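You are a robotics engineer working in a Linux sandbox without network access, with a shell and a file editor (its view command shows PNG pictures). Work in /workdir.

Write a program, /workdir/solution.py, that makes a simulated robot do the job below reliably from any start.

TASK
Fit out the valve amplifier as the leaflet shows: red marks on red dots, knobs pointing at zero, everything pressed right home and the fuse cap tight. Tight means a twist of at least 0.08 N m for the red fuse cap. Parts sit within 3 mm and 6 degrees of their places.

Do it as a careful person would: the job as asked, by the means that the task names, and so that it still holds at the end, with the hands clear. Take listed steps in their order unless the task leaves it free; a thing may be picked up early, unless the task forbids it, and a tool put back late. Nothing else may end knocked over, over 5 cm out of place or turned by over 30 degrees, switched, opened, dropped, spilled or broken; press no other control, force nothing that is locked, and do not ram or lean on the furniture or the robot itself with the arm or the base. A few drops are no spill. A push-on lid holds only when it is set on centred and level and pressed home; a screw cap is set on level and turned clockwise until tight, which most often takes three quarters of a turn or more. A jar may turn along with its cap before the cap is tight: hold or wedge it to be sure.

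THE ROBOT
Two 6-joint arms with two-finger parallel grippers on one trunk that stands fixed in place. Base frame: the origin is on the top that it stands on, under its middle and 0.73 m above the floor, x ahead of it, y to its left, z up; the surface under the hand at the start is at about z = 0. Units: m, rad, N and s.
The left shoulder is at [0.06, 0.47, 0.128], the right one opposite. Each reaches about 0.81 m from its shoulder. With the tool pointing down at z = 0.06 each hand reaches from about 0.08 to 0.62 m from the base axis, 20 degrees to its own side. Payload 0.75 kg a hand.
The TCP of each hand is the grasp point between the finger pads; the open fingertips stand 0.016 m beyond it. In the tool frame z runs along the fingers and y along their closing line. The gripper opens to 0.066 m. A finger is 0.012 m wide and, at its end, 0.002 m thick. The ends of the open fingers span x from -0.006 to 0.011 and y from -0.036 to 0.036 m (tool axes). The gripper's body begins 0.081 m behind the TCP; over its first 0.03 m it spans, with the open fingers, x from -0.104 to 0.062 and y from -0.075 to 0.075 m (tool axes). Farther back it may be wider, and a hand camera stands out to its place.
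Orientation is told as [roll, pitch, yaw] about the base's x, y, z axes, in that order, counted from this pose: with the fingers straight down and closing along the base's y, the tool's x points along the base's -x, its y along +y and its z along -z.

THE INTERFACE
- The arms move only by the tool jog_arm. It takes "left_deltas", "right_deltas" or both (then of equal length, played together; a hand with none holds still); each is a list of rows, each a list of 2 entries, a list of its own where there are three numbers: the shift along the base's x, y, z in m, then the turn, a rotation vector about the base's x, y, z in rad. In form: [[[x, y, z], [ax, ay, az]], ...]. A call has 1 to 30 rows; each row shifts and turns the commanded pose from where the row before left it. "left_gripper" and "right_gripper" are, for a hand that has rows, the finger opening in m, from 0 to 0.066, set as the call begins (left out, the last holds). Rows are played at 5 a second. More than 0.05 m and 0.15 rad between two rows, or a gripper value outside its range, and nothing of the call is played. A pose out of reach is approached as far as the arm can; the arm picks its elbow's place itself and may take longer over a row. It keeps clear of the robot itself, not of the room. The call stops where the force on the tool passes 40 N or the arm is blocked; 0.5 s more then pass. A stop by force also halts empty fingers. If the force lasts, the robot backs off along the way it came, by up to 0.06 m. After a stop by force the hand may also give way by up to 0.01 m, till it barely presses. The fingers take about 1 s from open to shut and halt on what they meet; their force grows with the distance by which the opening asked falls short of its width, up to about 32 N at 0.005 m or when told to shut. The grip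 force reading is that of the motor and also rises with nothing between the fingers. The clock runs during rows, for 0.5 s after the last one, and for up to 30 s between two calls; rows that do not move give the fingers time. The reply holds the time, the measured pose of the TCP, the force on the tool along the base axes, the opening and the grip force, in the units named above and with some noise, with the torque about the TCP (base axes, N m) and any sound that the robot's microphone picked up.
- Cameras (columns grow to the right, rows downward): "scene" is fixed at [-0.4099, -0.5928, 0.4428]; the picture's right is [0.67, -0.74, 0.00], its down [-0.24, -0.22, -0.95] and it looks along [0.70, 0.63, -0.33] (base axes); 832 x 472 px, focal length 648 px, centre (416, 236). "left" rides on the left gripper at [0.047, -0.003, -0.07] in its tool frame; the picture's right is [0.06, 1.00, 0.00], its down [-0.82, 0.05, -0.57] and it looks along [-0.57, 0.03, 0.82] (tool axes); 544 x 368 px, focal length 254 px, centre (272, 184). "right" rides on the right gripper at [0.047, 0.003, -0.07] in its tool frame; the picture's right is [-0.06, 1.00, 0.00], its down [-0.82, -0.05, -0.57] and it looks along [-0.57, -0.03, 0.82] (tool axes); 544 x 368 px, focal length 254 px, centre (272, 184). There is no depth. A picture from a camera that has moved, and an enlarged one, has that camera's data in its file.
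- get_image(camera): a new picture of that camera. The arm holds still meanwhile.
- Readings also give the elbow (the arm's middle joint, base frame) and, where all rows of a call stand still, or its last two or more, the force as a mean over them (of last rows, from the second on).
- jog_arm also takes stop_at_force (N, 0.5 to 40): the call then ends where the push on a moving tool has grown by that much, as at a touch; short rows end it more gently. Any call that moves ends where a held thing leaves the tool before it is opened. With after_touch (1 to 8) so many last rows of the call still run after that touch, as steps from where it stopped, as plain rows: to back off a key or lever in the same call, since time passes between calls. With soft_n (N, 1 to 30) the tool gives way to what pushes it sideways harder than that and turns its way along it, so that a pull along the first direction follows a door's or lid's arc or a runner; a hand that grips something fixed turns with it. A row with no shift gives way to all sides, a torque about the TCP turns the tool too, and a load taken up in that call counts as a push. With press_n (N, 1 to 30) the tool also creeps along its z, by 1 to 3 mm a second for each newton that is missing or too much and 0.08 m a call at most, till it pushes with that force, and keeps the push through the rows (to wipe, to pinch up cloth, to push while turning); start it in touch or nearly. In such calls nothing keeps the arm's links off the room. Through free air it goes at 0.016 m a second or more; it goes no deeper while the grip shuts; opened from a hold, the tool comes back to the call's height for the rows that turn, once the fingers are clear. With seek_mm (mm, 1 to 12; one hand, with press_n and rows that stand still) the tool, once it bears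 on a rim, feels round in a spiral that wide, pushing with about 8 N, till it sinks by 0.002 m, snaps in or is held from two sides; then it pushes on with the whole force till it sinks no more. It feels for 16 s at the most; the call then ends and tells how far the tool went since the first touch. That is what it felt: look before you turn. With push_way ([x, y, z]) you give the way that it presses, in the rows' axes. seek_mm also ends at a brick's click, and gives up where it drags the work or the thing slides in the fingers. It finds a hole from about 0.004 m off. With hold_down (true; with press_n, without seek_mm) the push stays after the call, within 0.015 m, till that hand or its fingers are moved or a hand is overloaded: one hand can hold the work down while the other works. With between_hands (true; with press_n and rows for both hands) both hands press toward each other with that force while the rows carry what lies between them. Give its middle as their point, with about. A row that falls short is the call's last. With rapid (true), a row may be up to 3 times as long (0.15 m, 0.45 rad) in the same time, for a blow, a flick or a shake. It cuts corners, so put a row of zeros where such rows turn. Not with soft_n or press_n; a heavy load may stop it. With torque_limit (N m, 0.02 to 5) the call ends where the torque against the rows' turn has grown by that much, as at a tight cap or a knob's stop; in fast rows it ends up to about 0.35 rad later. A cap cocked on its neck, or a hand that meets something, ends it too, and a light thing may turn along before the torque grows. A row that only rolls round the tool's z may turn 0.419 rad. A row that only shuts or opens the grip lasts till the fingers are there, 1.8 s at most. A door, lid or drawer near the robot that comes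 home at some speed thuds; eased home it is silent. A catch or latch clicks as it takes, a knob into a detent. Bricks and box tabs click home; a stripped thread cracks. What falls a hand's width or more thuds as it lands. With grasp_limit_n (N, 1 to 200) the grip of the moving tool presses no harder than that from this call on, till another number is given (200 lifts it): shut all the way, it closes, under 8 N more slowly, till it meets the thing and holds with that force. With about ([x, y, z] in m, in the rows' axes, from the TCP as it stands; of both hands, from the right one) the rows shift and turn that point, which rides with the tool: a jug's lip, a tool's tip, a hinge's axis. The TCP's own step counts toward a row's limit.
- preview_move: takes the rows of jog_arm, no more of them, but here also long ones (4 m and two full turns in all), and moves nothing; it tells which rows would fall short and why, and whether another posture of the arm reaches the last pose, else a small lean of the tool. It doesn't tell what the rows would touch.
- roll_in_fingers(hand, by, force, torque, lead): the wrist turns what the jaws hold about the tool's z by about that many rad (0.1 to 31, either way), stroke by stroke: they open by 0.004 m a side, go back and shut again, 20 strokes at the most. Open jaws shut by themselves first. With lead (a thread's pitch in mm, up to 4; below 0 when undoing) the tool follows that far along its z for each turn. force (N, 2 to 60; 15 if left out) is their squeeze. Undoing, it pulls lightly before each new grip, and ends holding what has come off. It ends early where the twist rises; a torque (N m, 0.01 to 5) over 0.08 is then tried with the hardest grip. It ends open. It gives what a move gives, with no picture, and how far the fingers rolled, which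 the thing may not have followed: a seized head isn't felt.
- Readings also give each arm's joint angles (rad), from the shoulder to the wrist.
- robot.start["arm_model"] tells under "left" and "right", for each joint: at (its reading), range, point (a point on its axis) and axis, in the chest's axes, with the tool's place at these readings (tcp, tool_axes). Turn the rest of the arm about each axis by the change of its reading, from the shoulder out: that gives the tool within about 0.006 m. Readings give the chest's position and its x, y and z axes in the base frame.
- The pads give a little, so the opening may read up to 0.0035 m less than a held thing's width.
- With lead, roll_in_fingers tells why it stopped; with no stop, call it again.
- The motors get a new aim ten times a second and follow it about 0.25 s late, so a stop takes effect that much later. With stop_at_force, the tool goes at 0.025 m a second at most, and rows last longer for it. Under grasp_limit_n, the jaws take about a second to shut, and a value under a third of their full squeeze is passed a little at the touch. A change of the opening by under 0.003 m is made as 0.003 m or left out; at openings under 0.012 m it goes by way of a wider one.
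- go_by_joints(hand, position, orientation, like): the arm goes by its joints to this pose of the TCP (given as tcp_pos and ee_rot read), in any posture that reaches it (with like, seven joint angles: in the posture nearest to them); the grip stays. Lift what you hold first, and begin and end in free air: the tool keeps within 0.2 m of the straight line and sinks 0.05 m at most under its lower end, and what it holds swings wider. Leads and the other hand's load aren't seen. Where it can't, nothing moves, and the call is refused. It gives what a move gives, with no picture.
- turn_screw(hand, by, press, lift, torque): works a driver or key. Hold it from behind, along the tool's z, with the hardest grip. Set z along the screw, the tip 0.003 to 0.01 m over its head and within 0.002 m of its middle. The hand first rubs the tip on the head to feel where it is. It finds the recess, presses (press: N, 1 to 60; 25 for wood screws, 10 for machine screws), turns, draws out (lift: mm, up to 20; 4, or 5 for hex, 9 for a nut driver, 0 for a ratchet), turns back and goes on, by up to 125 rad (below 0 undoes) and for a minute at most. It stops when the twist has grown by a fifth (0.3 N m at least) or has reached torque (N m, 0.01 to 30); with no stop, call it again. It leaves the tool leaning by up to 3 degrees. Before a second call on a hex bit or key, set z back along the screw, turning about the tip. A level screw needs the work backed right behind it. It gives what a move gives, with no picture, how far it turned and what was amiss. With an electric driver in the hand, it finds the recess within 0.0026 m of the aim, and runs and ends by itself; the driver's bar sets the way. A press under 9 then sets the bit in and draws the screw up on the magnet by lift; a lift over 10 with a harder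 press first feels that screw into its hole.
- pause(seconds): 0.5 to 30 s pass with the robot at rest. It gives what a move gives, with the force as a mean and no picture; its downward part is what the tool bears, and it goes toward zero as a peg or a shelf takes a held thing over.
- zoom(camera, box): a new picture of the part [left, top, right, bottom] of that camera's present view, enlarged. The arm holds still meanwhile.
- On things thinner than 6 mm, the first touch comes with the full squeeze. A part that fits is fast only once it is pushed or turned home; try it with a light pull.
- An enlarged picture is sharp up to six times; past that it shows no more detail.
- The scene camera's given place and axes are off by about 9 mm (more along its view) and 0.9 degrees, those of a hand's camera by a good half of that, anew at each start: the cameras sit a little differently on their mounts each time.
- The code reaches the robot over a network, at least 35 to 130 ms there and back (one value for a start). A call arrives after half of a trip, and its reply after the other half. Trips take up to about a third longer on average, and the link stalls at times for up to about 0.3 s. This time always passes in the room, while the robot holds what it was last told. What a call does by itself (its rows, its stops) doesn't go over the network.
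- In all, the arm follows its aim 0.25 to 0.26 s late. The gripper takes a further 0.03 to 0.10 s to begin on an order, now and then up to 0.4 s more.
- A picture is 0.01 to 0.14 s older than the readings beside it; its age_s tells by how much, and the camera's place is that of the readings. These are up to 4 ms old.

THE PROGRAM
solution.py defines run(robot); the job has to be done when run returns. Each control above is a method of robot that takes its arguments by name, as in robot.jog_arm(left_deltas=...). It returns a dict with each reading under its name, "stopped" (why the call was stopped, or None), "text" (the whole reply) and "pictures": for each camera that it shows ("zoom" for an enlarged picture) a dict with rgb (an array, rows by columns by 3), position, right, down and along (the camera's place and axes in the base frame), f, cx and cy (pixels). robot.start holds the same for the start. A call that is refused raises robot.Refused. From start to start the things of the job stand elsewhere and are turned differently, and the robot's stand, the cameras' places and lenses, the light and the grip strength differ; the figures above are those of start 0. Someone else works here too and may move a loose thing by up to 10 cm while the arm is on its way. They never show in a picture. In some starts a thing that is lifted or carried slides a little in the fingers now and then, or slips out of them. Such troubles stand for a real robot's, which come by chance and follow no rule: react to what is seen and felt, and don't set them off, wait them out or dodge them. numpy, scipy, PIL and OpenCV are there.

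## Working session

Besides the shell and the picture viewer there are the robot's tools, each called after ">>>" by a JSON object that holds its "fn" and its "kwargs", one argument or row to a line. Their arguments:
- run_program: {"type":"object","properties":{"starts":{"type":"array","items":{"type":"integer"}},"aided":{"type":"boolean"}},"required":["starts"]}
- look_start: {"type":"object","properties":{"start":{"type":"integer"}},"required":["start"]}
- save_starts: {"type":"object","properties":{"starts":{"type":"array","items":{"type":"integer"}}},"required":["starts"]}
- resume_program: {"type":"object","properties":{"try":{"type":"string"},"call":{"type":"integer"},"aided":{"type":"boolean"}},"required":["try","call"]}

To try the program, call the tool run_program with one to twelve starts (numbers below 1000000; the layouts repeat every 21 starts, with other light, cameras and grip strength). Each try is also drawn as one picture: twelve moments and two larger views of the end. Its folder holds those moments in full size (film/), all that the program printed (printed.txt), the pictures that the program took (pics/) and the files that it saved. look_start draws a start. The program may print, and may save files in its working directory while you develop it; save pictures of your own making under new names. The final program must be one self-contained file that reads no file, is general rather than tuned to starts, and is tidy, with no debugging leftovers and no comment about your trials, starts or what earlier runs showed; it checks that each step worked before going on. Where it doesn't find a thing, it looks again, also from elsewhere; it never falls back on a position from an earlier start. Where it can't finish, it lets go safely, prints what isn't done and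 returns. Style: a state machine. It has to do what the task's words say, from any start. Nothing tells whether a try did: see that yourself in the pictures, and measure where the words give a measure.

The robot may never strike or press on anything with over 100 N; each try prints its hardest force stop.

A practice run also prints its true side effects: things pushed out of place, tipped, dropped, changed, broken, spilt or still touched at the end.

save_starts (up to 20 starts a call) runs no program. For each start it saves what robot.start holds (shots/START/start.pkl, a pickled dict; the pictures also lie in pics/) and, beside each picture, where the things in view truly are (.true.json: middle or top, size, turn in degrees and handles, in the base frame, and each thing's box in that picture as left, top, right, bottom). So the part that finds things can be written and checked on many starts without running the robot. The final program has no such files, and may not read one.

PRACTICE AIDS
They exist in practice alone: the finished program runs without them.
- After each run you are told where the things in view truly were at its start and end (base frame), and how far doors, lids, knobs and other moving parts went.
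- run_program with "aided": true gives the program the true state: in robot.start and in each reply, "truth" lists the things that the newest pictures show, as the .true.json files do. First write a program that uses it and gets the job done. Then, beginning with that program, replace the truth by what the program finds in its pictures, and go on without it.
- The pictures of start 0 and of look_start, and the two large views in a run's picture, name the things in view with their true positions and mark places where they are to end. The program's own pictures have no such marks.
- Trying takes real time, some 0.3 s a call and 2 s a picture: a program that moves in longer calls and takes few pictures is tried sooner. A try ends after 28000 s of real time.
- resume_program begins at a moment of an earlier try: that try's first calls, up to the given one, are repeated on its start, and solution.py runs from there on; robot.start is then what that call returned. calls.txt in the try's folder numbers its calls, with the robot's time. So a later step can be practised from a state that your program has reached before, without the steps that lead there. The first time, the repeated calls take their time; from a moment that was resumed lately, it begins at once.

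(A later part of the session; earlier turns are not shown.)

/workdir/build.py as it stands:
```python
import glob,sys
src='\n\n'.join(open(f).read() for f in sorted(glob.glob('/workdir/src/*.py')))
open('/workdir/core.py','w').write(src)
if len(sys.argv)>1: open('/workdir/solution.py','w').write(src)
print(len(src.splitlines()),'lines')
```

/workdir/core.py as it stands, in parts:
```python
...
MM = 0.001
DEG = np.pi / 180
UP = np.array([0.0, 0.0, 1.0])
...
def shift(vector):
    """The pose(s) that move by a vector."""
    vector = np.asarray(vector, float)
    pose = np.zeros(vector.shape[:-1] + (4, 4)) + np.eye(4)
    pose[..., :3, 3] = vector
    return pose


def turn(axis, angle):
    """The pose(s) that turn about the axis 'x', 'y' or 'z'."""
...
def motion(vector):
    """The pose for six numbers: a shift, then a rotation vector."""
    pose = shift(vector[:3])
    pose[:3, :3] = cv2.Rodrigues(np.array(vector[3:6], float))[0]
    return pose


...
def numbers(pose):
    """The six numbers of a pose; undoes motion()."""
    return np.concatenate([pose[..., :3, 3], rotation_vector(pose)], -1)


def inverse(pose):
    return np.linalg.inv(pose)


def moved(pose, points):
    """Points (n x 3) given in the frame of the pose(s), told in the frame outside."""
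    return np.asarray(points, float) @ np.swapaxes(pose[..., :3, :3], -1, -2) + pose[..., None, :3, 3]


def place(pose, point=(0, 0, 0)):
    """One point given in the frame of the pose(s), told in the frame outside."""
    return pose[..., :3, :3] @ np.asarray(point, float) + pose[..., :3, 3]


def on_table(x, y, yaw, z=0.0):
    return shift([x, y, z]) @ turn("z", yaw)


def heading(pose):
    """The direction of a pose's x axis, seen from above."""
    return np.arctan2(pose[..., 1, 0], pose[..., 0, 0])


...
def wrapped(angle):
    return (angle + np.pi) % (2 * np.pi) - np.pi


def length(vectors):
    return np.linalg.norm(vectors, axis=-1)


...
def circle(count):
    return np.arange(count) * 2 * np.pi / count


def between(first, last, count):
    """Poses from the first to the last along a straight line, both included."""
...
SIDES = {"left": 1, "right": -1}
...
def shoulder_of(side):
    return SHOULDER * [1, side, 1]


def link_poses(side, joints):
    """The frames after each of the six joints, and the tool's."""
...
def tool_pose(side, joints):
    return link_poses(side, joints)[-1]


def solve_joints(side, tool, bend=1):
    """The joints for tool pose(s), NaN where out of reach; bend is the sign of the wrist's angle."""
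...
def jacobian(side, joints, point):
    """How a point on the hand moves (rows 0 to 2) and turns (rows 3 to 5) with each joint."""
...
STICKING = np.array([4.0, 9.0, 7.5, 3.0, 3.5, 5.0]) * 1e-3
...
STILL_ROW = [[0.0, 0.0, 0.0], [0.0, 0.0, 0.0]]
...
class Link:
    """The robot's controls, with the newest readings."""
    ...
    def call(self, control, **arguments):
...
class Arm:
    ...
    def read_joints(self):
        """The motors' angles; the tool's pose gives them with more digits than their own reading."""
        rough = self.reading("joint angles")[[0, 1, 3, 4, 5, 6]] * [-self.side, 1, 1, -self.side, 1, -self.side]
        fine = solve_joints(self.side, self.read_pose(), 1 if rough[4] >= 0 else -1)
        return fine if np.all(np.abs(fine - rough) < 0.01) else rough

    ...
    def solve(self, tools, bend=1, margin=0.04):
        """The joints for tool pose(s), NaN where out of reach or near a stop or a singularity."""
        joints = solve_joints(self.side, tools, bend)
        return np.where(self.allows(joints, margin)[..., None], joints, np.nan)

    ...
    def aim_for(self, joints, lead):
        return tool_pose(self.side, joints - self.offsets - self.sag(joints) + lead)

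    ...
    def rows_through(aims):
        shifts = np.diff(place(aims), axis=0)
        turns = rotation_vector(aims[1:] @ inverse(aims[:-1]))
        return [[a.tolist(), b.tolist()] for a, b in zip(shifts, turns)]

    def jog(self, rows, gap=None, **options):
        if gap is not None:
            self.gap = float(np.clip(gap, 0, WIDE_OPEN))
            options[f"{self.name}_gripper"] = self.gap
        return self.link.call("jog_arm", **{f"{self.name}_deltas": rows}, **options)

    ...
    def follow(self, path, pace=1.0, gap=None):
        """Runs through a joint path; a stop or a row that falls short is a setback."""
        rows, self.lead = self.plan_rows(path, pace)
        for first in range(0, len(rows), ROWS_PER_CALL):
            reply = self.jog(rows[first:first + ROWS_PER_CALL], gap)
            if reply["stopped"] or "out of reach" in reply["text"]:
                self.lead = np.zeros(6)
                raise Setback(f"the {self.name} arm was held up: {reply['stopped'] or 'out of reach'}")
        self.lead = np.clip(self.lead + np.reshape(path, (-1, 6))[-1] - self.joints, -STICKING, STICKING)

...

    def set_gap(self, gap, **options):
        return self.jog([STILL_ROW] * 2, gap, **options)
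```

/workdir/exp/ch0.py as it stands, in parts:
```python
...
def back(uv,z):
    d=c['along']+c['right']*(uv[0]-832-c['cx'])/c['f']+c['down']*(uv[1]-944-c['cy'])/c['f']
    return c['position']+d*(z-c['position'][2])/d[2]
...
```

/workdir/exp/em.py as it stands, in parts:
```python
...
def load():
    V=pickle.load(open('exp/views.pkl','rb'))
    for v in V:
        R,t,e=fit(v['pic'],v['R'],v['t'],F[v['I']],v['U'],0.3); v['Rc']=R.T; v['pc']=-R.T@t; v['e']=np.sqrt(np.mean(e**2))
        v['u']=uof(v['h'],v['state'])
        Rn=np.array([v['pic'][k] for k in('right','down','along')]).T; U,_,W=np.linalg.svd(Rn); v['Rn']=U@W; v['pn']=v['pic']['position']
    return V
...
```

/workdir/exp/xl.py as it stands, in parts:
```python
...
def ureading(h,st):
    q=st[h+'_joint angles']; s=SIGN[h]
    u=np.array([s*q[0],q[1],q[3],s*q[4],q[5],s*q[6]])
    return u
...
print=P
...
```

```bash
cd /workdir; cat > exp/em4.py <<'EOF'
import sys; sys.path[:0]=['/workdir','/workdir/exp']
import em, xl
from core import *
np.set_printoptions(precision=2,suppress=True,linewidth=200)
V=em.load()
for s in(6,14):
  for h in SIDES:
    W=[v for v in V if v['s']==s and v['h']==h]; side=SIDES[h]
    Tc=[];Tn=[];U1=[];U2=[]
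    for v in W:
        T=shift(v['pc']); T[:3,:3]=v['Rc']; Tc.append(T)
        T=shift(v['pn']); T[:3,:3]=v['Rn']; Tn.append(T); U1.append(v['u']); U2.append(xl.ureading(h,v['state']))
    Tc,Tn,U1,U2=map(np.array,(Tc,Tn,U1,U2))
    M=inverse(tool_pose(side,U1))@Tn; M0=M[0]@motion(numbers(inverse(M[0])@M).mean(0))
    print(s,h,len(W),'mount scatter',numbers(inverse(M0)@M).std(0)*1000)
    U3=solve_joints(side,Tn@inverse(M0)); bad=~(np.abs(U3-U1).max(1)<0.1); U3[bad]=U1[bad]
    ch=W[0]['ch']
    for name,U in(('pose',U1),('joints',U2),('cam',U3),('mean',(U1+U2+U3)/3)):
        def res(x):
            C=on_table(ch['centre'][0]+x[12],ch['centre'][1]+x[13],ch['yaw']*DEG+x[14],x[15])
            E=inverse(C@Tc@shift([0,0,0.2]))@tool_pose(side,U+x[:6])@M0@motion(x[6:12])@shift([0,0,0.2])
            return np.r_[(numbers(E)*[1,1,1,.3,.3,.3]).ravel()*1000,x[:6]*10,x[6:12]*100,x[12:14]*1000,x[14]*100]
        o=least_squares(res,np.zeros(16),loss='soft_l1',f_scale=0.5); r=res(o.x)[:6*len(W)].reshape(-1,6)/[1,1,1,.3,.3,.3]
        print('   ',name,'mad',np.median(np.abs(r),0)*1.48,'std',r.std(0),'dz %.1f'%(o.x[15]*1000),o.x[:12]*1000 if name=='pose' else '')
EOF
python3 exp/em4.py
```

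```text
6 left 26 mount scatter [0.39 0.27 0.25 1.12 0.87 0.77]
    pose mad [0.2  0.24 0.18 0.69 0.59 0.33] std [0.2  0.21 0.15 0.81 0.68 0.51] dz 8.4 [  7.51   1.15  -3.78 -11.07  17.8    4.28  -5.55  -1.03   4.5    6.58  -7.28  -3.1 ]
    joints mad [0.34 0.38 0.18 1.08 0.75 0.7 ] std [0.29 0.42 0.22 1.02 0.82 0.92] dz 8.2 
    cam mad [0.19 0.31 0.16 0.42 0.47 0.47] std [0.23 0.26 0.2  0.68 0.58 0.64] dz 8.6 
    mean mad [0.17 0.2  0.13 0.41 0.5  0.48] std [0.17 0.24 0.15 0.7  0.54 0.55] dz 8.5 
6 right 17 mount scatter [0.2  0.23 0.18 0.93 0.85 0.69]
    pose mad [0.82 0.29 0.36 1.66 2.53 1.83] std [ 2.58  1.13  0.54  5.42 12.75  4.63] dz 9.5 [ 35.46   4.47 -11.57 -94.3    0.67  25.46   0.65   0.73  -7.19  -8.81   0.83   0.83]
    joints mad [0.64 0.67 0.5  1.85 2.15 1.95] std [ 2.64  1.12  0.61  5.18 12.67  4.57] dz 9.5 
    cam mad [0.54 0.41 0.34 1.41 2.01 2.11] std [ 2.58  1.03  0.55  5.31 12.53  4.59] dz 9.2 
    mean mad [0.65 0.41 0.36 1.58 1.7  1.78] std [ 2.59  1.08  0.55  5.28 12.64  4.59] dz 9.4 
14 left 18 mount scatter [0.38 0.47 0.24 1.08 0.89 0.61]
    pose mad [0.24 0.34 0.46 1.54 2.26 1.86] std [0.26 0.31 0.38 1.7  2.69 2.12] dz 7.7 [-11.55  -2.03   2.53  56.02   9.92 -60.13   2.42  -1.77   7.99 -12.02  -0.17  -0.71]
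    joints mad [0.22 0.34 0.38 1.54 3.36 1.33] std [0.3  0.39 0.44 2.11 2.7  2.16] dz 7.9 
    cam mad [0.26 0.26 0.33 1.52 1.98 1.4 ] std [0.22 0.27 0.42 1.93 2.56 2.32] dz 8.7 
    mean mad [0.24 0.3  0.3  1.62 1.72 1.44] std [0.21 0.3  0.39 1.87 2.56 2.17] dz 8.1 
14 right 17 mount scatter [0.55 0.63 0.58 0.91 0.82 0.78]
    pose mad [0.67 0.52 0.21 0.62 2.46 2.05] std [ 2.96  2.    0.79  6.65 11.13  4.04] dz 8.6 [ 11.92   4.75   2.52 -67.88  24.87  41.9    2.17  -4.52   3.1   -4.96   7.95   4.27]
    joints mad [0.82 0.43 0.24 1.65 1.84 1.64] std [ 2.97  1.97  0.82  6.48 11.29  4.23] dz 9.1 
    cam mad [0.57 0.38 0.17 0.91 1.12 1.73] std [ 2.78  2.45  0.94  7.58 10.59  4.52] dz 10.0 
    mean mad [0.62 0.47 0.24 1.13 1.27 1.72] std [ 2.87  2.16  0.86  6.97 10.92  4.27] dz 9.2 
```

```bash
cd /workdir; cat > exp/em5.py <<'EOF'
import sys; sys.path[:0]=['/workdir','/workdir/exp']
import em, xl
from core import *
np.set_printoptions(precision=2,suppress=True,linewidth=200)
V=em.load()
def grav(side,u):
    fr=link_poses(side,u); return -jacobian(side,u,place(fr[5],[-0.015,0,0.1]))[2]
for s,h in((6,'right'),(14,'right'),(14,'left')):
    W=[v for v in V if v['s']==s and v['h']==h]; side=SIDES[h]
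    Tc=[];Tn=[];U=[]
    for v in W:
        T=shift(v['pc']); T[:3,:3]=v['Rc']; Tc.append(T)
        T=shift(v['pn']); T[:3,:3]=v['Rn']; Tn.append(T); U.append(v['u'])
    Tc,Tn,U=map(np.array,(Tc,Tn,U))
    M=inverse(tool_pose(side,U))@Tn; M0=M[0]@motion(numbers(inverse(M[0])@M).mean(0))
    ch=W[0]['ch']
    def res(x):
        C=on_table(ch['centre'][0]+x[12],ch['centre'][1]+x[13],ch['yaw']*DEG+x[14],0.0085)
        E=inverse(C@Tc@shift([0,0,0.2]))@tool_pose(side,U+x[:6])@M0@motion(x[6:12])@shift([0,0,0.2])
        return np.r_[(numbers(E)*[1,1,1,.3,.3,.3]).ravel()*1000,x[:6]*10,x[6:12]*100,x[12:14]*1000,x[14]*100]
    o=least_squares(res,np.zeros(15),loss='cauchy',f_scale=0.5); x=o.x
    C=on_table(ch['centre'][0]+x[12],ch['centre'][1]+x[13],ch['yaw']*DEG+x[14],0.0085)
    Tt=C@Tc@inverse(M0@motion(x[6:12]))
    print(s,h,x[:6]*1000)
    for v,u,T in zip(W,U,Tt):
        q=solve_joints(side,T,np.sign(u[4])); print(v['n'],len(v['I']),'%.2f'%v['e'],u,np.round((q-u-x[:6])*1000).astype(int),'g',np.round(grav(side,u)[3:]*1000).astype(int),v['pic'].get('age_s'))
EOF
python3 exp/em5.py | tr -s ' '
```

```text
6 right [ 37.11 3.91 -9.72 -96.17 0.06 28.43]
32 43 0.08 [ 0.97 -0.04 1.52 0.01 1.21 -0.04] [ 1 1 -2 -1 3 1] g [-2 57 0] 0.04
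33 42 0.09 [ 0.83 -0.43 1.66 -0.02 1.32 -1.62] [ 0 3 -6 1 4 -1] g [-12 55 -8] 0.029
34 40 0.11 [ 0.6 -0.58 1.95 0.37 1.16 -0.55] [-1 0 0 0 1 -2] g [-38 64 0] 0.03
35 37 0.09 [ 0.67 -0.59 2.15 0.23 0.86 -1.35] [ 1 0 0 -2 1 0] g [-31 66 -9] 0.03
36 38 0.09 [ 0.67 -0.88 2.03 0.33 1.28 0.22] [ 15 0 0 -13 -6 11] g [-24 75 6] 0.032
37 38 0.09 [ 1.07 -1.02 2.3 0.03 1.03 0.93] [ 5 -1 1 -5 -2 5] g [ 9 80 9] 0.031
38 40 0.09 [ 1.33 -1.03 2.35 -0.24 0.98 1.25] [ 7 0 0 -7 3 10] g [32 76 9] 0.044
39 40 0.09 [ 1.33 -1.03 2.35 -0.24 0.98 1.26] [ 6 -1 0 -5 2 8] g [32 76 9] 0.031
40 40 0.09 [ 1.33 -1.03 2.35 -0.24 0.98 1.26] [0 0 0 0 1 2] g [32 76 9] 0.028
41 40 0.09 [ 1.33 -1.03 2.35 -0.24 0.98 1.26] [-3 -1 1 3 0 -2] g [32 76 9] 0.025
42 39 0.10 [ 0.59 -1.1 2.24 0.5 1.2 0.6 ] [ 1 -2 0 2 -12 -8] g [-32 75 11] 0.03
43 38 0.10 [ 1.04 -1.07 2.18 0.04 1.24 0.83] [ 8 0 0 -8 -8 6] g [ 7 78 8] 0.029
45 38 0.23 [ 1.31 -1.24 2.75 -0.56 0.41 1.83] [-28 -3 3 57 -17 -58] g [35 79 14] 0.04
46 42 0.07 [ 0.88 -0.97 2.38 -0.02 0.43 2.39] [ 6 -1 0 -14 0 12] g [11 93 10] 0.031
49 41 0.11 [ 0.45 -0.58 1.76 0.65 1.45 0.45] [ 3 1 -1 -5 0 2] g [-50 56 11] 0.015
50 41 0.10 [ 0.45 -0.65 1.69 0.54 1.63 0.44] [11 2 -4 -9 -2 6] g [-40 57 9] 0.046
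51 35 0.11 [ 0.82 -1.14 2.07 -0.02 1.65 -0.42] [-2533 49 -2 785 871 -2042] g [-3 65 -4] 0.036
14 right [ 11.11 4.12 2.22 -68.26 26.19 45.55]
27 43 0.10 [ 0.19 -0.23 1.61 0.69 1.84 -0.03] [ 5 -1 -5 -4 -3 4] g [-63 10 9] 0.086
33 43 0.14 [ 0.42 -0.03 1.54 0.58 1.45 -2.46] [ 3 3 -7 -4 4 4] g [-63 6 -8] 0.093
34 42 0.13 [ 0.49 0.21 1.54 0.66 1.6 -0.89] [ 0 1 -5 -2 0 4] g [-69 -13 8] 0.091
35 43 0.12 [ 0.29 0.02 1.29 0.68 1.97 -0.94] [ 4 1 -6 -3 1 3] g [-67 1 6] 0.064
36 42 0.09 [ 0.85 0.19 1.18 0.26 1.68 -1.11] [ 1 -1 3 -1 -3 1] g [-38 15 1] 0.07
37 43 0.10 [ 0.69 0.3 0.94 0.43 1.96 -0.69] [ 2 2 -4 -1 1 3] g [-46 7 5] 0.067
38 38 0.11 [ 0.77 0.55 0.44 0.26 1.99 -1.62] [ 1 -17 34 -1 -17 0] g [-32 16 -3] 0.083
39 42 0.11 [ 0.85 -0.43 2.06 0.22 1. -1.59] [-1 2 -2 1 2 -2] g [-33 48 -7] 0.08
40 42 0.10 [ 1.06 -0.3 2.11 0.2 0.73 -0.72] [-3 1 0 5 0 -6] g [-21 65 -3] 0.087
41 39 0.12 [ 1.14 -0.7 2.16 -0.04 1.11 0.13] [-2 -1 1 1 0 -2] g [ 5 67 1] 0.093
42 39 0.12 [ 1.1 -1.03 2.33 0.07 1.14 0.33] [ -8 -2 1 7 0 -11] g [-1 75 4] 0.066
43 42 0.10 [ 0.82 -0.92 2.29 0.46 1.17 0.31] [ 4 -1 0 -3 -3 2] g [-34 63 9] 0.072
44 40 0.09 [ 0.99 -0.87 1.91 0.16 1.47 0.25] [ 4 -1 0 -3 -1 2] g [-10 71 4] 0.068
45 42 0.07 [ 1.34 -0.69 1.89 -0.23 1.49 0.29] [-4 -1 2 4 -2 -5] g [25 56 -1] 0.074
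46 41 0.12 [ 1.34 -0.69 1.88 -0.19 1.48 0.53] [-1 0 1 0 1 0] g [24 57 1] 0.079
47 41 0.09 [ 1.35 -0.68 1.88 -0.2 1.48 0.53] [ 0 -2 2 0 0 0] g [25 56 1] 0.074
49 37 0.09 [ 1.31 -1.07 2.03 -0.33 1.49 -0.47] [145 -1 0 -51 32 66] g [21 74 -8] 0.067
14 left [-10.55 -2.91 2.38 56.41 10.79 -60.68]
2 35 0.11 [-0.21 -0.31 1.98 -0.78 1.53 1.41] [-3 -3 2 2 -5 -2] g [80 -5 -3] 0.095
9 32 0.20 [-0.48 -0.96 2.27 -0.73 1.29 -0.52] [-16 0 -2 11 -9 -14] g [ 54 52 -12] 0.087
10 39 0.13 [-0.7 -0.46 1.69 -0.46 1.63 -0.8 ] [-1 1 -1 0 1 0] g [33 38 -7] 0.083
11 40 0.11 [-0.76 -0.31 1.77 -0.62 1.3 -1.1 ] [ 2 1 0 -1 1 3] g [44 38 -8] 0.069
12 39 0.14 [-0.63 -0.26 1.67 -0.52 1.55 0.01] [-2 1 -2 2 0 -2] g [49 31 -7] 0.076
13 38 0.13 [-0.53 -0.21 1.82 -0.66 1.52 -0.5 ] [ 0 0 1 0 -1 -1] g [55 10 -8] 0.079
14 39 0.15 [-0.52 0.1 1.41 -0.62 1.68 0.5 ] [ 1 0 1 -1 -1 1] g [64 7 -8] 0.076
15 40 0.12 [-0.58 0.09 1.16 -0.6 1.89 0.02] [ 0 2 -2 -1 0 0] g [54 18 -8] 0.072
16 39 0.16 [-0.39 0.1 1.13 -0.51 1.87 1.16] [-1 3 -3 2 0 -1] g [56 13 -2] 0.079
17 34 0.18 [-0.14 0.16 1.34 -0.73 1.89 0.67] [-1 -4 5 2 -4 0] g [72 -8 -9] 0.095
19 36 0.17 [-0.6 0.4 1.24 -0.59 1.55 0.91] [ 1 1 0 -2 1 3] g [65 2 -6] 0.064
20 42 0.15 [-0.82 0.5 0.46 -0.25 1.91 2.28] [ 2 6 -12 -3 7 0] g [27 18 5] 0.073
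21 40 0.18 [-0.51 -0.58 1.83 -0.35 1.38 1.76] [-7 3 -2 6 0 -4] g [45 46 8] 0.08
22 37 0.14 [-1.14 -0.29 2.04 -0.05 0.81 0.01] [ 3 0 -2 -5 5 5] g [ 3 67 -1] 0.087
23 28 0.10 [-1.34 -0.33 1.94 0.06 0.93 -1.41] [ 7 0 -4 -11 5 10] g [-20 59 -8] 0.085
24 39 0.11 [-1.34 -0.44 1.87 0.28 1.29 0.65] [ 9 2 -5 -11 2 12] g [-16 50 7] 0.071
25 38 0.15 [-1.34 -0.45 1.92 0.24 1.25 0.38] [ 11 1 -5 -13 3 15] g [-16 53 6] 0.066
26 38 0.17 [-1.31 -0.46 1.99 0.22 1.21 0.38] [ 8 0 -3 -11 3 12] g [-14 52 5] 0.069
```

```bash
cd /workdir
python3 - <<'EOF'
s=open('src/30_arm.py').read()
a=s.index("        self.lead = np.clip(self.lead + np.reshape(path")
b=s.index("    def set_gap")
s=s[:a]+'''
    def settle(self, goal, onward, point=(0, 0, 0), tolerance=0.9 * MM, tries=4):
        """Brings a point of the tool's frame to where the goal joints put it.

        Each try backs off a little and comes in again the way that the tool is to go on, so the
        joints stick alike each time and the error that was read can be taken off.
        """
        target = tool_pose(self.side, goal)
        way = np.linalg.solve(jacobian(self.side, goal, place(target)), [*onward, 0, 0, 0])
        lead = np.where(way < 0, -1, 1) * STICKING
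        for attempt in range(tries):
            miss = place(self.tool, point) - place(target, point)
            miss -= 0.6 * onward * (miss @ onward)
            if length(miss) < tolerance and attempt > 0:
                return
            start = self.aim_for(self.joints, self.lead)
            aims = self.aim_for(goal, lead * (1 - 3 * np.array([[1], [1], [0.6], [0.3], [0.1], [0]])))
            self.jog(self.rows_through(np.concatenate([between(start, aims[0], 3)[:-1], aims])))
            self.lead = lead

    def set_gap(self, gap, **options):
        return self.jog([STILL_ROW] * 2, gap, **options)

    # Camera

    def look(self, points=None, margin=0.0):
        """A picture, enlarged round the points if there are any."""
        if points is None:
            return View(self.link.call("get_image", camera=self.name)["pictures"][self.name], self)
        local = moved(inverse(self.tool @ self.mount), points)
        depth = np.maximum(local[:, 2:], 0.02)
        pixels = self.size / 2 + self.focal * local[:, :2] / depth
        room = self.focal * margin / depth
        low = np.clip((pixels - room).min(0), 0, self.size)
        high = np.clip((pixels + room).max(0), 0, self.size)
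        share = np.clip(((high - low) / self.size).max(), 1 / 5, 1)
        if share > 0.9:
            return self.look()
        half = self.size * share / 2
        middle = np.clip((low + high) / 2, half, self.size - half)
        box = np.round([*(middle - half), *(middle + half)]).astype(int).tolist()
        return View(self.link.call("zoom", camera=self.name, box=box)["pictures"]["zoom"], self)
'''
open('src/30_arm.py','w').write(s)
EOF
cat > src/40_space.py <<'EOF'
# ------------------------------------------------------------------------------------------------
# Free space. The robot is a set of balls, everything else a set of boxes and cylinders.
# ------------------------------------------------------------------------------------------------

# Balls as x, y, z and radius in the tool's frame; a finger's y counts from its pad.
FINGER_BALLS = MM * np.array([
    [-3, 2, 13, 3], [4, 2, 13, 3], [-4, 3, 4, 4], [6, 3, 4, 4], [-4, 5, -7, 5], [10, 5, -7, 5],
    [-5, 7, -20, 7], [14, 7, -20, 7], [-7, 9, -35, 9], [20, 9, -35, 9],
    [-10, 11, -52, 11], [27, 11, -52, 11], [-8, 13, -70, 14], [16, 13, -70, 14]])
HAND_BALLS = MM * np.array(
    [[x, y, -99, 22] for x in (-7, 9) for y in (-58, -30, 0, 30, 58)]
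    + [[51, 0, -73, 12], [35, 0, -80, 12], [-45, 0, -115, 22], [-82, -14, -123, 27], [-82, 14, -123, 27],
       [0, 0, -135, 36], [0, 0, -170, 36], [0, 0, -205, 42]])
FOREARM_BALLS = MM * np.array([[0, 0, z, 38] for z in (0, 50, 100, 150, 200, 250)])
UPPER_ARM_BALLS = MM * np.array([[0, 0, z, 40] for z in (150, 220, 290)])


@dataclass
class Solid:
    """A box about the middle of its pose or, if round, a cylinder along its z."""
    pose: np.ndarray
    half: tuple
    round: bool = False

    def distance(self, points):
        local = np.abs((points - place(self.pose)) @ self.pose[:3, :3])
        if self.round:
            excess = np.stack([np.hypot(local[..., 0], local[..., 1]) - self.half[0],
                               local[..., 2] - self.half[2]], -1)
        else:
            excess = local - self.half
        return length(np.maximum(excess, 0)) + np.minimum(excess.max(-1), 0)

    def at(self, pose):
        return Solid(pose @ self.pose, self.half, self.round)


def box(low, high):
    low, high = np.array(low, float), np.array(high, float)
    return Solid(shift((low + high) / 2), tuple((high - low) / 2))


def cylinder(radius, bottom, top, x=0.0, y=0.0):
    return Solid(shift([x, y, (bottom + top) / 2]), (radius, radius, (top - bottom) / 2), True)


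def rod(start, end, radius):
    way = np.subtract(end, start)
    pose = shift(start) @ turn("z", np.arctan2(way[1], way[0])) @ turn("y", np.arctan2(length(way[:2]), way[2]))
    return cylinder(radius, 0, length(way)).at(pose)


TABLE = box([-2, -2, -1], [2, 2, 0])
ROBOT_BODY = [cylinder(0.07, 0, 0.09), rod([0, 0, 0.05], [-0.22, 0, 0.75], 0.045),
              *(cylinder(0.11, 0, 0.19, *shoulder_of(side)[:2]) for side in SIDES.values())]
WORK_LIMITS = [box([0.70, -2, 0], [2, 2, 2]), box([-2, 0.62, 0], [2, 2, 2])]


def gripper_balls(gap):
    finger = FINGER_BALLS + [0, gap / 2, 0, 0]
    return np.vstack([finger, finger * [1, -1, 1, 1], HAND_BALLS])


def placed_balls(poses, balls):
    return moved(poses, balls[:, :3]), balls[:, 3]


def clearance(centres, radii, solids):
    """The least distance between balls (... x n x 3) and solids."""
    least = np.full(centres.shape[:-2], np.inf)
    flat = centres.reshape(-1, *centres.shape[-2:])
    if not len(flat):
        return least
    low, high = flat.min(0), flat.max(0)
    middles, reach = (low + high) / 2, length(high - low) / 2 + radii + 0.05
    for solid in solids:
        near = solid.distance(middles) < reach
        if near.any():
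            least = np.minimum(least, (solid.distance(centres[..., near, :]) - radii[near]).min(-1))
    return np.minimum(least, 0.05)


def arm_clearance(arm, joints, solids, gap, load=None):
    """The least distance of an arm, and of the balls of its load, from the solids."""
    frames = link_poses(arm.side, joints)
    balls = gripper_balls(gap) if load is None else np.vstack([gripper_balls(gap), load])
    groups = [placed_balls(frames[6], balls), placed_balls(frames[2], FOREARM_BALLS)]
    centres, radii = zip(*groups)
    return clearance(np.concatenate(centres, -2), np.concatenate(radii), solids)


def arm_solids(arm):
    """An arm as an obstacle for the other one."""
    frames = link_poses(arm.side, arm.joints)
    hand = [box([-0.03, -0.08, -0.125], [0.035, 0.08, -0.07]), box([-0.11, -0.04, -0.155], [0, 0.04, -0.095]),
            box([0.02, -0.015, -0.09], [0.065, 0.015, -0.06]), cylinder(0.045, -0.24, -0.11),
            box([-0.02, -arm.gap / 2 - 0.022, -0.07], [0.037, arm.gap / 2 + 0.022, -0.025]),
            box([-0.01, -arm.gap / 2 - 0.012, -0.025], [0.02, arm.gap / 2 + 0.012, 0.016])]
    return ([solid.at(frames[6]) for solid in hand]
            + [rod(place(frames[1]), place(frames[2]), 0.07), rod(place(frames[2]), place(frames[3]), 0.045)])


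def sampled(path, step=0.03):
    legs = [np.linspace(a, b, int(np.abs(b - a).max() / step) + 2) for a, b in zip(path, path[1:])]
    return np.vstack(legs)


def travel(first, last):
    """A measure of the time between two postures."""
    return length((last - first) * [1.5, 1.5, 1.2, 0.7, 0.8, 0.6])


def drawn_in(joints, share):
    """The posture with the wrist drawn up and toward the shoulder, the hand leaning as before."""
    change = share * (np.array([-0.45, 1.5]) - joints[1:3])
    return joints + [0, change[0], change[1], 0, -change.sum() * np.cos(joints[3]), 0]


def routes(arm, goal, solids, gap, load=None, margin=0.02):
    """Yields free joint paths from where the arm is to the goal, the short ones first."""
    start = arm.joints
    ends = arm_clearance(arm, np.array([start, goal]), solids, gap, load)

    def free(path):
        joints = sampled([start, *path])
        needed = np.minimum(margin, np.minimum(ends[0] - 1.5 * MM + 0.04 * travel(start, joints),
                                               ends[1] - 1.5 * MM + 0.04 * travel(goal, joints)))
        return all(np.all(arm_clearance(arm, joints[::step], solids, gap, load) >= needed[::step])
                   for step in (6, 1))

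    middle = (start + goal) / 2
    options = [[]] + [[drawn_in(middle, share)] for share in (0.3, 0.6, 1.0)]
    options += [[drawn_in(start, a), drawn_in(goal, b)] for a in (0.2, 0.5, 1.0) for b in (0.2, 0.5, 1.0)]
    random = np.random.default_rng(0)
    spread = np.array([0.3, 0.2, 0.25, 0.6, 0.4, 0.8])
    detours = [[drawn_in(start, random.uniform(0, 0.8)),
                drawn_in(middle, random.uniform(0.5, 1.1)) + random.normal(size=6) * spread,
                drawn_in(goal, random.uniform(0, 0.8))] for _ in range(120)]
    for group in (options, detours):
        paths = [np.array([*np.clip(np.reshape(option, (-1, 6)), arm.offsets + SAFE_LOW, arm.offsets + SAFE_HIGH), goal])
                 for option in group]
        for path in sorted(paths, key=lambda path: travel(np.vstack([start, path[:-1]]), path).sum()):
            if free(path):
                yield path
EOF
sed -i 's/^JOINT_HIGH = .*/&\nSAFE_LOW = np.array([-2.2, -1.1, 0.6, -2.95, 0.3, -2.95])\nSAFE_HIGH = np.array([2.2, 1.15, 2.8, 2.95, 2.1, 2.95])/' src/20_kinematics.py
cat > src/50_view.py <<'EOF'
# ------------------------------------------------------------------------------------------------
# Pictures
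# ------------------------------------------------------------------------------------------------

# The corners of a finger as x, y (from its pad) and z in the tool's frame.
FINGER_OUTLINE = MM * np.array([
    [x, y, z] for z, xs, ys in ((17, (-7, 8), (-2, 4)), (-10, (-10, 17), (-1, 12)), (-55, (-20, 38), (0, 22)))
    for x in xs for y in ys])


class View:
    """A hand camera's picture and the pose of that camera."""

    def __init__(self, picture, arm):
        self.rgb = picture["rgb"].astype(np.float32)
        self.focal = picture["f"]
        self.centre = np.array([picture["cx"], picture["cy"]]) - 0.5
        self.size = np.array(self.rgb.shape[1::-1])
        self.arm, self.motors, self.opening = arm, arm.read_joints(), arm.opening
        self.tool = arm.tool
        self.pose = self.tool @ arm.mount
        self.free = self.beside_fingers(arm.mount)

    def beside_fingers(self, mount):
        mask = np.ones(self.rgb.shape[:2], np.uint8)
        for side in (1, -1):
            corners = (FINGER_OUTLINE + [0, self.opening / 2, 0]) * [1, side, 1]
            pixels = np.clip(self.project(corners, mount), -2e4, 2e4)
            cv2.fillConvexPoly(mask, cv2.convexHull(np.round(pixels).astype(np.int32)), 0)
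        return mask

    def project(self, points, pose=None):
        """Where points lie in the picture; the pose, if given, is the camera's in their frame."""
        pose = self.pose if pose is None else pose
        local = (np.asarray(points) - place(pose)) @ pose[:3, :3]
        return self.centre + self.focal * local[..., :2] / np.maximum(local[..., 2:], 1e-3)

    def rays(self, pixels):
        flat = (np.asarray(pixels, float) - self.centre) / self.focal
        return np.concatenate([flat, np.ones_like(flat[..., :1])], -1) @ self.pose[:3, :3].T

    def on_level(self, pixels, height):
        """The points at a height that lie behind the pixels."""
        rays = self.rays(pixels)
        return place(self.pose) + rays * (height - self.pose[2, 3]) / np.minimum(rays[..., 2:], -1e-3)

    def shows(self, pixels):
        return sample(self.free, pixels, cv2.INTER_NEAREST) > 0


def sample(image, pixels, method=cv2.INTER_LINEAR):
    """The image's values at the pixels (... x 2), zero outside it."""
    flat = np.asarray(pixels, np.float32).reshape(-1, 2)
    count = len(flat)
    padded = np.zeros((count // 1024 + 1, 1024, 2), np.float32)
    padded.reshape(-1, 2)[:count] = np.clip(flat, -10, 1e4)
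    values = cv2.remap(image, padded, None, method).reshape(-1, *image.shape[2:])[:count]
    return values.reshape(np.shape(pixels)[:-1] + image.shape[2:])


def plane(xs, ys, z):
    """The points of a level raster, rows by columns."""
    x, y = np.meshgrid(xs, ys)
    return np.stack([x, y, np.full_like(x, z)], -1)


def peak_offset(before, at, after):
    """Where between its neighbours a sampled peak lies."""
    return np.clip(0.5 * (before - after) / np.minimum(before - 2 * at + after, -1e-9), -1, 1)
EOF
cat > src/52_chassis.py <<'EOF'
# ------------------------------------------------------------------------------------------------
# The chassis. Its frame lies on the table under its middle, x along it and y toward its back.
# ------------------------------------------------------------------------------------------------

PLATE = 0.048
SOCKET_TOP = PLATE + 3 * MM
VALVE_SOCKETS = MM * np.array([[-104, 26], [-56, 26], [-4, 26]])
CAPACITOR_SOCKET = MM * np.array([56, 38])
VALVE_PINS = MM * np.array([[0, 9.75], [-8, 0], [8, 0], [0, -6.5]])
CAPACITOR_PINS = MM * np.array([[-7, 4], [7, 4], [0, -8.5]])
JACKS = MM * np.array([[-130, 54], [-130, -2], [24, 54], [24, -2]])
SHAFTS = MM * np.array([[-80, -46], [-10, -46]])
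FUSE_HOLDER = MM * np.array([112, -41])
CHASSIS_SOLIDS = [box([-0.152, -0.077, 0], [0.152, 0.077, PLATE + 3 * MM]),
                  box([0.08, 0.0, 0], [0.14, 0.07, 0.096])]
CHASSIS_CORNERS = np.array([[x, y, PLATE] for x in (-0.14, 0.13) for y in (-0.075, 0.07)])

# Round marks on the plate: radius, half width of the patch in quarter radii, weights of R, G and B.
SPOT_KINDS = {"hole": (1.9 * MM, 7, (-1, 0, 0)), "red": (2.6 * MM, 6, (1, -1, 0)),
              "jack": (2.2 * MM, 5, (-1, 0, 0)), "dot": (0.9 * MM, 8, (1, 0, 0))}
SPOTS = ([("hole", (*(socket + pin), SOCKET_TOP)) for socket in VALVE_SOCKETS for pin in VALVE_PINS]
         + [("hole", (*(CAPACITOR_SOCKET + pin), SOCKET_TOP)) for pin in CAPACITOR_PINS]
         + [("red", (x, y - 20 * MM, PLATE)) for x, y in (*VALVE_SOCKETS, CAPACITOR_SOCKET)]
         + [("jack", (x, y, PLATE + MM)) for x, y in JACKS]
         + [("dot", (x + 21 * MM * np.cos(angle), y + 21 * MM * np.sin(angle), PLATE))
            for x, y in SHAFTS for angle in DEG * (240 - 30 * np.arange(10))])
SPOT_PLACES = np.array([point for _, point in SPOTS])


def find_spot(view, channel, camera, kind, point, reach):
    """The pixel of a round mark within reach of the point, or None."""
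    radius, half, _ = SPOT_KINDS[kind]
    step = radius / 4
    count = int(reach / step) + half + 1
    steps = np.arange(-count, count + 1) * step
    pixels = view.project(plane(steps, steps, 0.0) + point, camera)
    if not view.shows(pixels[count, count]):
        return None
    patch = sample(channel, pixels)
    rows, columns = np.mgrid[-half:half + 1, -half:half + 1]
    disc = cv2.GaussianBlur(np.clip(4.5 - np.hypot(rows, columns), 0, 1).astype(np.float32), (0, 0), 1.0)
    likeness = cv2.matchTemplate(patch, disc, cv2.TM_CCOEFF_NORMED)
    contrast = cv2.matchTemplate(patch, disc, cv2.TM_CCOEFF) / (disc.var() * disc.size)
    inner = np.where(contrast > 12, likeness, 0)[1:-1, 1:-1]
    row, column = np.add(np.unravel_index(inner.argmax(), inner.shape), 1)
    if inner.max() < 0.72:
        return None
    offset = np.array([column + peak_offset(*likeness[row, column - 1:column + 2]),
                       row + peak_offset(*likeness[row - 1:row + 2, column])]) + half - count
    return view.project(point + np.append(offset * step, 0), camera)


def fit_chassis(view, chassis, points, pixels, noise, doubt):
    """Fits the chassis to the pixels; doubt is how far it may seem off the table or tilted."""
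    seen_from = inverse(chassis) @ view.pose
    centre = shift(points.mean(0))

    def correction(x):
        return centre @ motion(x) @ inverse(centre)

    def misses(x):
        errors = (view.project(moved(correction(x), points), seen_from) - pixels) / noise
        errors /= (1 + (errors ** 2).sum(1, keepdims=True) / 4) ** 0.35
        pose = chassis @ correction(x)
        return np.concatenate([errors.ravel(), [place(pose, place(centre))[2] - centre[2, 3]] / doubt[:1],
                               pose[:2, 2] / doubt[1]])

    chassis = chassis @ correction(least_squares(misses, np.zeros(6), x_scale=0.01, method="lm").x)
    return chassis, length(view.project(moved(chassis, points)) - pixels)


def track_chassis(view, chassis, doubt, reaches=(4 * MM, 2 * MM, 1 * MM)):
    """The chassis pose near the given one that the marks show, and which marks were seen."""
    channels = {kind: view.rgb @ np.float32(weights) for kind, (_, _, weights) in SPOT_KINDS.items()}
    pixel_size = length(place(view.pose) - place(chassis, UP * PLATE)) / view.focal
    noise = max(0.3, 0.15 * MM / pixel_size)
    for reach in reaches:
        camera = inverse(chassis) @ view.pose
        found = [(index, find_spot(view, channels[kind], camera, kind, SPOT_PLACES[index], reach))
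                 for index, (kind, _) in enumerate(SPOTS)]
        found = [(index, pixel) for index, pixel in found if pixel is not None]
        if len(found) < 4:
            return chassis, np.array([], int)
        indices, pixels = map(np.array, zip(*found))
        chassis, errors = fit_chassis(view, chassis, SPOT_PLACES[indices], pixels,
                                      max(noise, reach / pixel_size / 5), np.array(doubt))
    return chassis, indices[errors < 3 * noise]


def chassis_pattern(cell):
    """How green, and how white, the chassis looks from above."""
    points = plane(np.arange(-0.165, 0.165, cell), np.arange(-0.09, 0.09, cell), 0.0)[..., :2]

    def patch(middle, half):
        return (np.abs(points - middle) < half).all(-1)

    white = np.any([patch(socket, 17 * MM) for socket in (*VALVE_SOCKETS, CAPACITOR_SOCKET)], 0)
    green = patch([0, 0], [0.14, 0.075]) & ~white & ~patch([0.11, 0.035], [0.028, 0.035])
    return np.float32(np.stack([green, white], -1)), points[0, 0]


def guess_chassis(view, scales):
    """Rough chassis poses, the likeliest first."""
    cell = 4 * MM
    pattern, corner = chassis_pattern(cell)
    smooth = cv2.GaussianBlur(view.rgb, (0, 0), max(0.5, view.focal * cell / view.pose[2, 3] / 2))
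    red, green, blue = np.moveaxis(smooth + 8, -1, 0)
    greenness = np.clip((np.minimum(green, blue) / red - 1.1) / 0.25, 0, 1)
    whiteness = np.clip(smooth.min(-1) / np.median(smooth[view.free > 0]) - 1.2, 0, 0.8)
    looks = np.float32(np.stack([greenness, whiteness], -1) * view.free[..., None])
    cells = np.arange(-100, 100)
    guesses = []
    for yaw, scale in itertools.product(circle(90), scales):
        frame = on_table(0.36, 0, yaw, PLATE)
        points = moved(frame, plane(cells * cell * scale, cells * cell * scale, 0.0))
        _, score, _, at = cv2.minMaxLoc(cv2.matchTemplate(sample(looks, view.project(points)), pattern,
                                                          cv2.TM_CCOEFF_NORMED))
        guesses.append((score, yaw, scale, place(frame, [*(((cells[0] + np.array(at)) * cell - corner) * scale), 0])))
    chosen = []
    for score, yaw, scale, middle in sorted(guesses, key=lambda guess: -guess[0])[:40]:
        if all(abs(wrapped(yaw - heading(other))) > 7 * DEG for other in chosen):
            middle = place(view.pose) + (middle - place(view.pose)) / scale
            chosen.append(shift(middle - UP * PLATE) @ turn("z", yaw))
    return chosen[:3] + [chosen[0] @ turn("z", np.pi)]


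def search_chassis(view, doubt, scales=(1.0,)):
    """The chassis anywhere in the picture: its pose and the marks that were seen."""
    best = None, []
    for guess in guess_chassis(view, scales):
        result = track_chassis(view, guess, doubt, (6 * MM, 5 * MM, 3 * MM, 2 * MM, 1 * MM))
        best = max(best, result, key=lambda entry: len(entry[1]))
        if len(best[1]) >= 24:
            break
    return best
EOF
python3 build.py
cat > exp/off.py <<'EOF'
import sys; sys.path[:0]=['/workdir','/workdir/exp']
from core import *
import pickle, time, json, glob
from PIL import Image
np.set_printoptions(precision=2,suppress=True,linewidth=200)
class FakeRobot:
    def __init__(s,start): s.start=start
def arms_for(start):
    link=Link(FakeRobot(start)); return link,{n:Arm(link,n) for n in SIDES}
def save(name,im): Image.fromarray(np.clip(im,0,255).astype(np.uint8)).save('/workdir/v/'+name)
def sheet(name,ims,cols,scale=1.0):
    ims=[cv2.resize(np.clip(i,0,255).astype(np.uint8),None,fx=scale,fy=scale,interpolation=cv2.INTER_AREA if scale<1 else cv2.INTER_CUBIC) for i in ims]
    h=max(i.shape[0] for i in ims); w=max(i.shape[1] for i in ims); rows=-(-len(ims)//cols)
    o=np.zeros((rows*h,cols*w,3),np.uint8)
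    for k,i in enumerate(ims): o[k//cols*h:k//cols*h+i.shape[0],k%cols*w:k%cols*w+i.shape[1]]=i
    save(name,o)
def dots(im,px,col=(255,0,255),r=1):
    for p in np.reshape(px,(-1,2)):
        if np.abs(p).max()<5000: cv2.circle(im,(int(p[0]*16),int(p[1]*16)),int(r*16),col,-1 if r<=1.5 else 1,cv2.LINE_AA,4)
def text(im,t,y=14,col=(255,255,0)): cv2.putText(im,str(t),(3,y),cv2.FONT_HERSHEY_SIMPLEX,0.5,col,1,cv2.LINE_AA)
def u8(v): return np.ascontiguousarray(np.clip(v.rgb,0,255).astype(np.uint8))
EOF
cat > exp/t1.py <<'EOF'
from off import *
ims=[]
for s in(5,6,14):
    st=pickle.load(open(f'/workdir/shots/{s}/start.pkl','rb')); link,arms=arms_for(st)
    L=pickle.load(open(f'/workdir/runs/006_start{s}/log.pkl','rb'))
    for n,l in list(enumerate(L))[::5]:
        if l['cam']=='scene': continue
        link.readings=l['state']; v=View(l['pic'],arms[l['cam']]); t=time.time()
        T,I=search_chassis(v,(0.03,0.08),(0.92,1,1.08))
        print(s,n,l['tag'],l['box'] is not None,len(I),None if T is None else numbers(T)*[1000,1000,1000,57,57,57],'%.1f s'%(time.time()-t))
        if len(ims)<6 or len(I)<20:
            im=u8(v); im[v.free==0,0]+=60
            if T is not None: dots(im,v.project(moved(T,SPOT_PLACES[I])))
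            text(im,(s,n,len(I))); ims.append(im)
sheet('a.png',ims[:12],3,0.9)
EOF
cd exp; python3 t1.py
```

```text
733 lines
5 5 cal True 42 [375.01  95.46 -14.59  -3.11   2.98 -82.62] 1.3 s
5 10 cal True 15 [401.56 110.75 -13.41  -0.84   1.89 -80.26] 1.6 s
5 15 cal True 11 [368.75 100.42 -23.82  -2.18   3.16 -82.7 ] 1.4 s
5 20 cal True 38 [381.47  79.76  11.98  -4.     0.67 -84.14] 1.3 s
5 25 cal True 43 [396.39  75.88  12.18  -4.19  -1.65 -83.08] 1.2 s
5 30 cal True 39 [377.13  67.04 -18.21  -1.5   -3.08 -82.27] 1.2 s
5 35 cal True 42 [398.61  67.47   2.03   0.37  -4.8  -83.22] 1.3 s
5 40 cal True 26 [388.65  83.6   13.3    1.08  -4.24 -82.34] 1.3 s
5 45 cal True 0 None 1.3 s
5 50 cal True 0 None 1.3 s
6 5 cal True 42 [425.43  39.88  -6.34   1.17   0.36 -85.45] 1.3 s
6 10 cal True 42 [430.44  33.11   4.62   0.98  -0.95 -85.71] 1.3 s
6 15 cal True 43 [418.17  27.7    2.89   0.36  -0.66 -86.37] 1.6 s
6 20 cal True 7 [418.61  24.96   4.4   -7.49   4.02 -88.06] 1.5 s
6 25 cal True 26 [432.41  18.86   9.21   0.59  -1.72 -86.7 ] 1.2 s
6 30 cal True 41 [412.88  62.08  28.81   2.91   4.53 -85.49] 1.2 s
6 35 cal True 40 [415.93  43.73   6.35   0.42   4.56 -87.4 ] 1.2 s
6 40 cal True 42 [393.33  31.11 -30.43  -3.28   3.55 -85.51] 1.3 s
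6 45 cal True 0 None 1.2 s
6 50 cal True 42 [392.91  69.29  16.02   1.62   4.51 -83.95] 1.3 s
14 5 cal True 11 [258.77 -18.75  27.62  -0.13  -0.8   -2.27] 1.5 s
14 10 cal True 40 [223.02 -36.49  26.52  -3.02   0.57  -2.77] 1.2 s
14 15 cal True 42 [231.49 -28.67  25.46  -3.58   0.38  -2.65] 1.3 s
14 20 cal True 43 [246.44 -16.29  10.92  -2.22  -0.32  -3.4 ] 1.3 s
14 25 cal True 38 [224.26  -8.11  -1.52   0.51   1.28  -1.72] 1.2 s
14 30 cal True 4 [264.36  45.57  15.24   6.38   1.91   3.1 ] 1.3 s
14 35 cal True 43 [258.71  12.11  33.59   4.83  -1.66   1.18] 1.4 s
14 40 cal True 39 [247.42  -6.03  19.4    2.77   0.53  -0.35] 1.2 s
14 45 cal True 43 [217.71  -4.09  10.49   1.22   1.9    2.69] 1.2 s
14 50 cal True 5 [271.97  29.71  20.25  -2.46   0.07   5.64] 1.4 s
```

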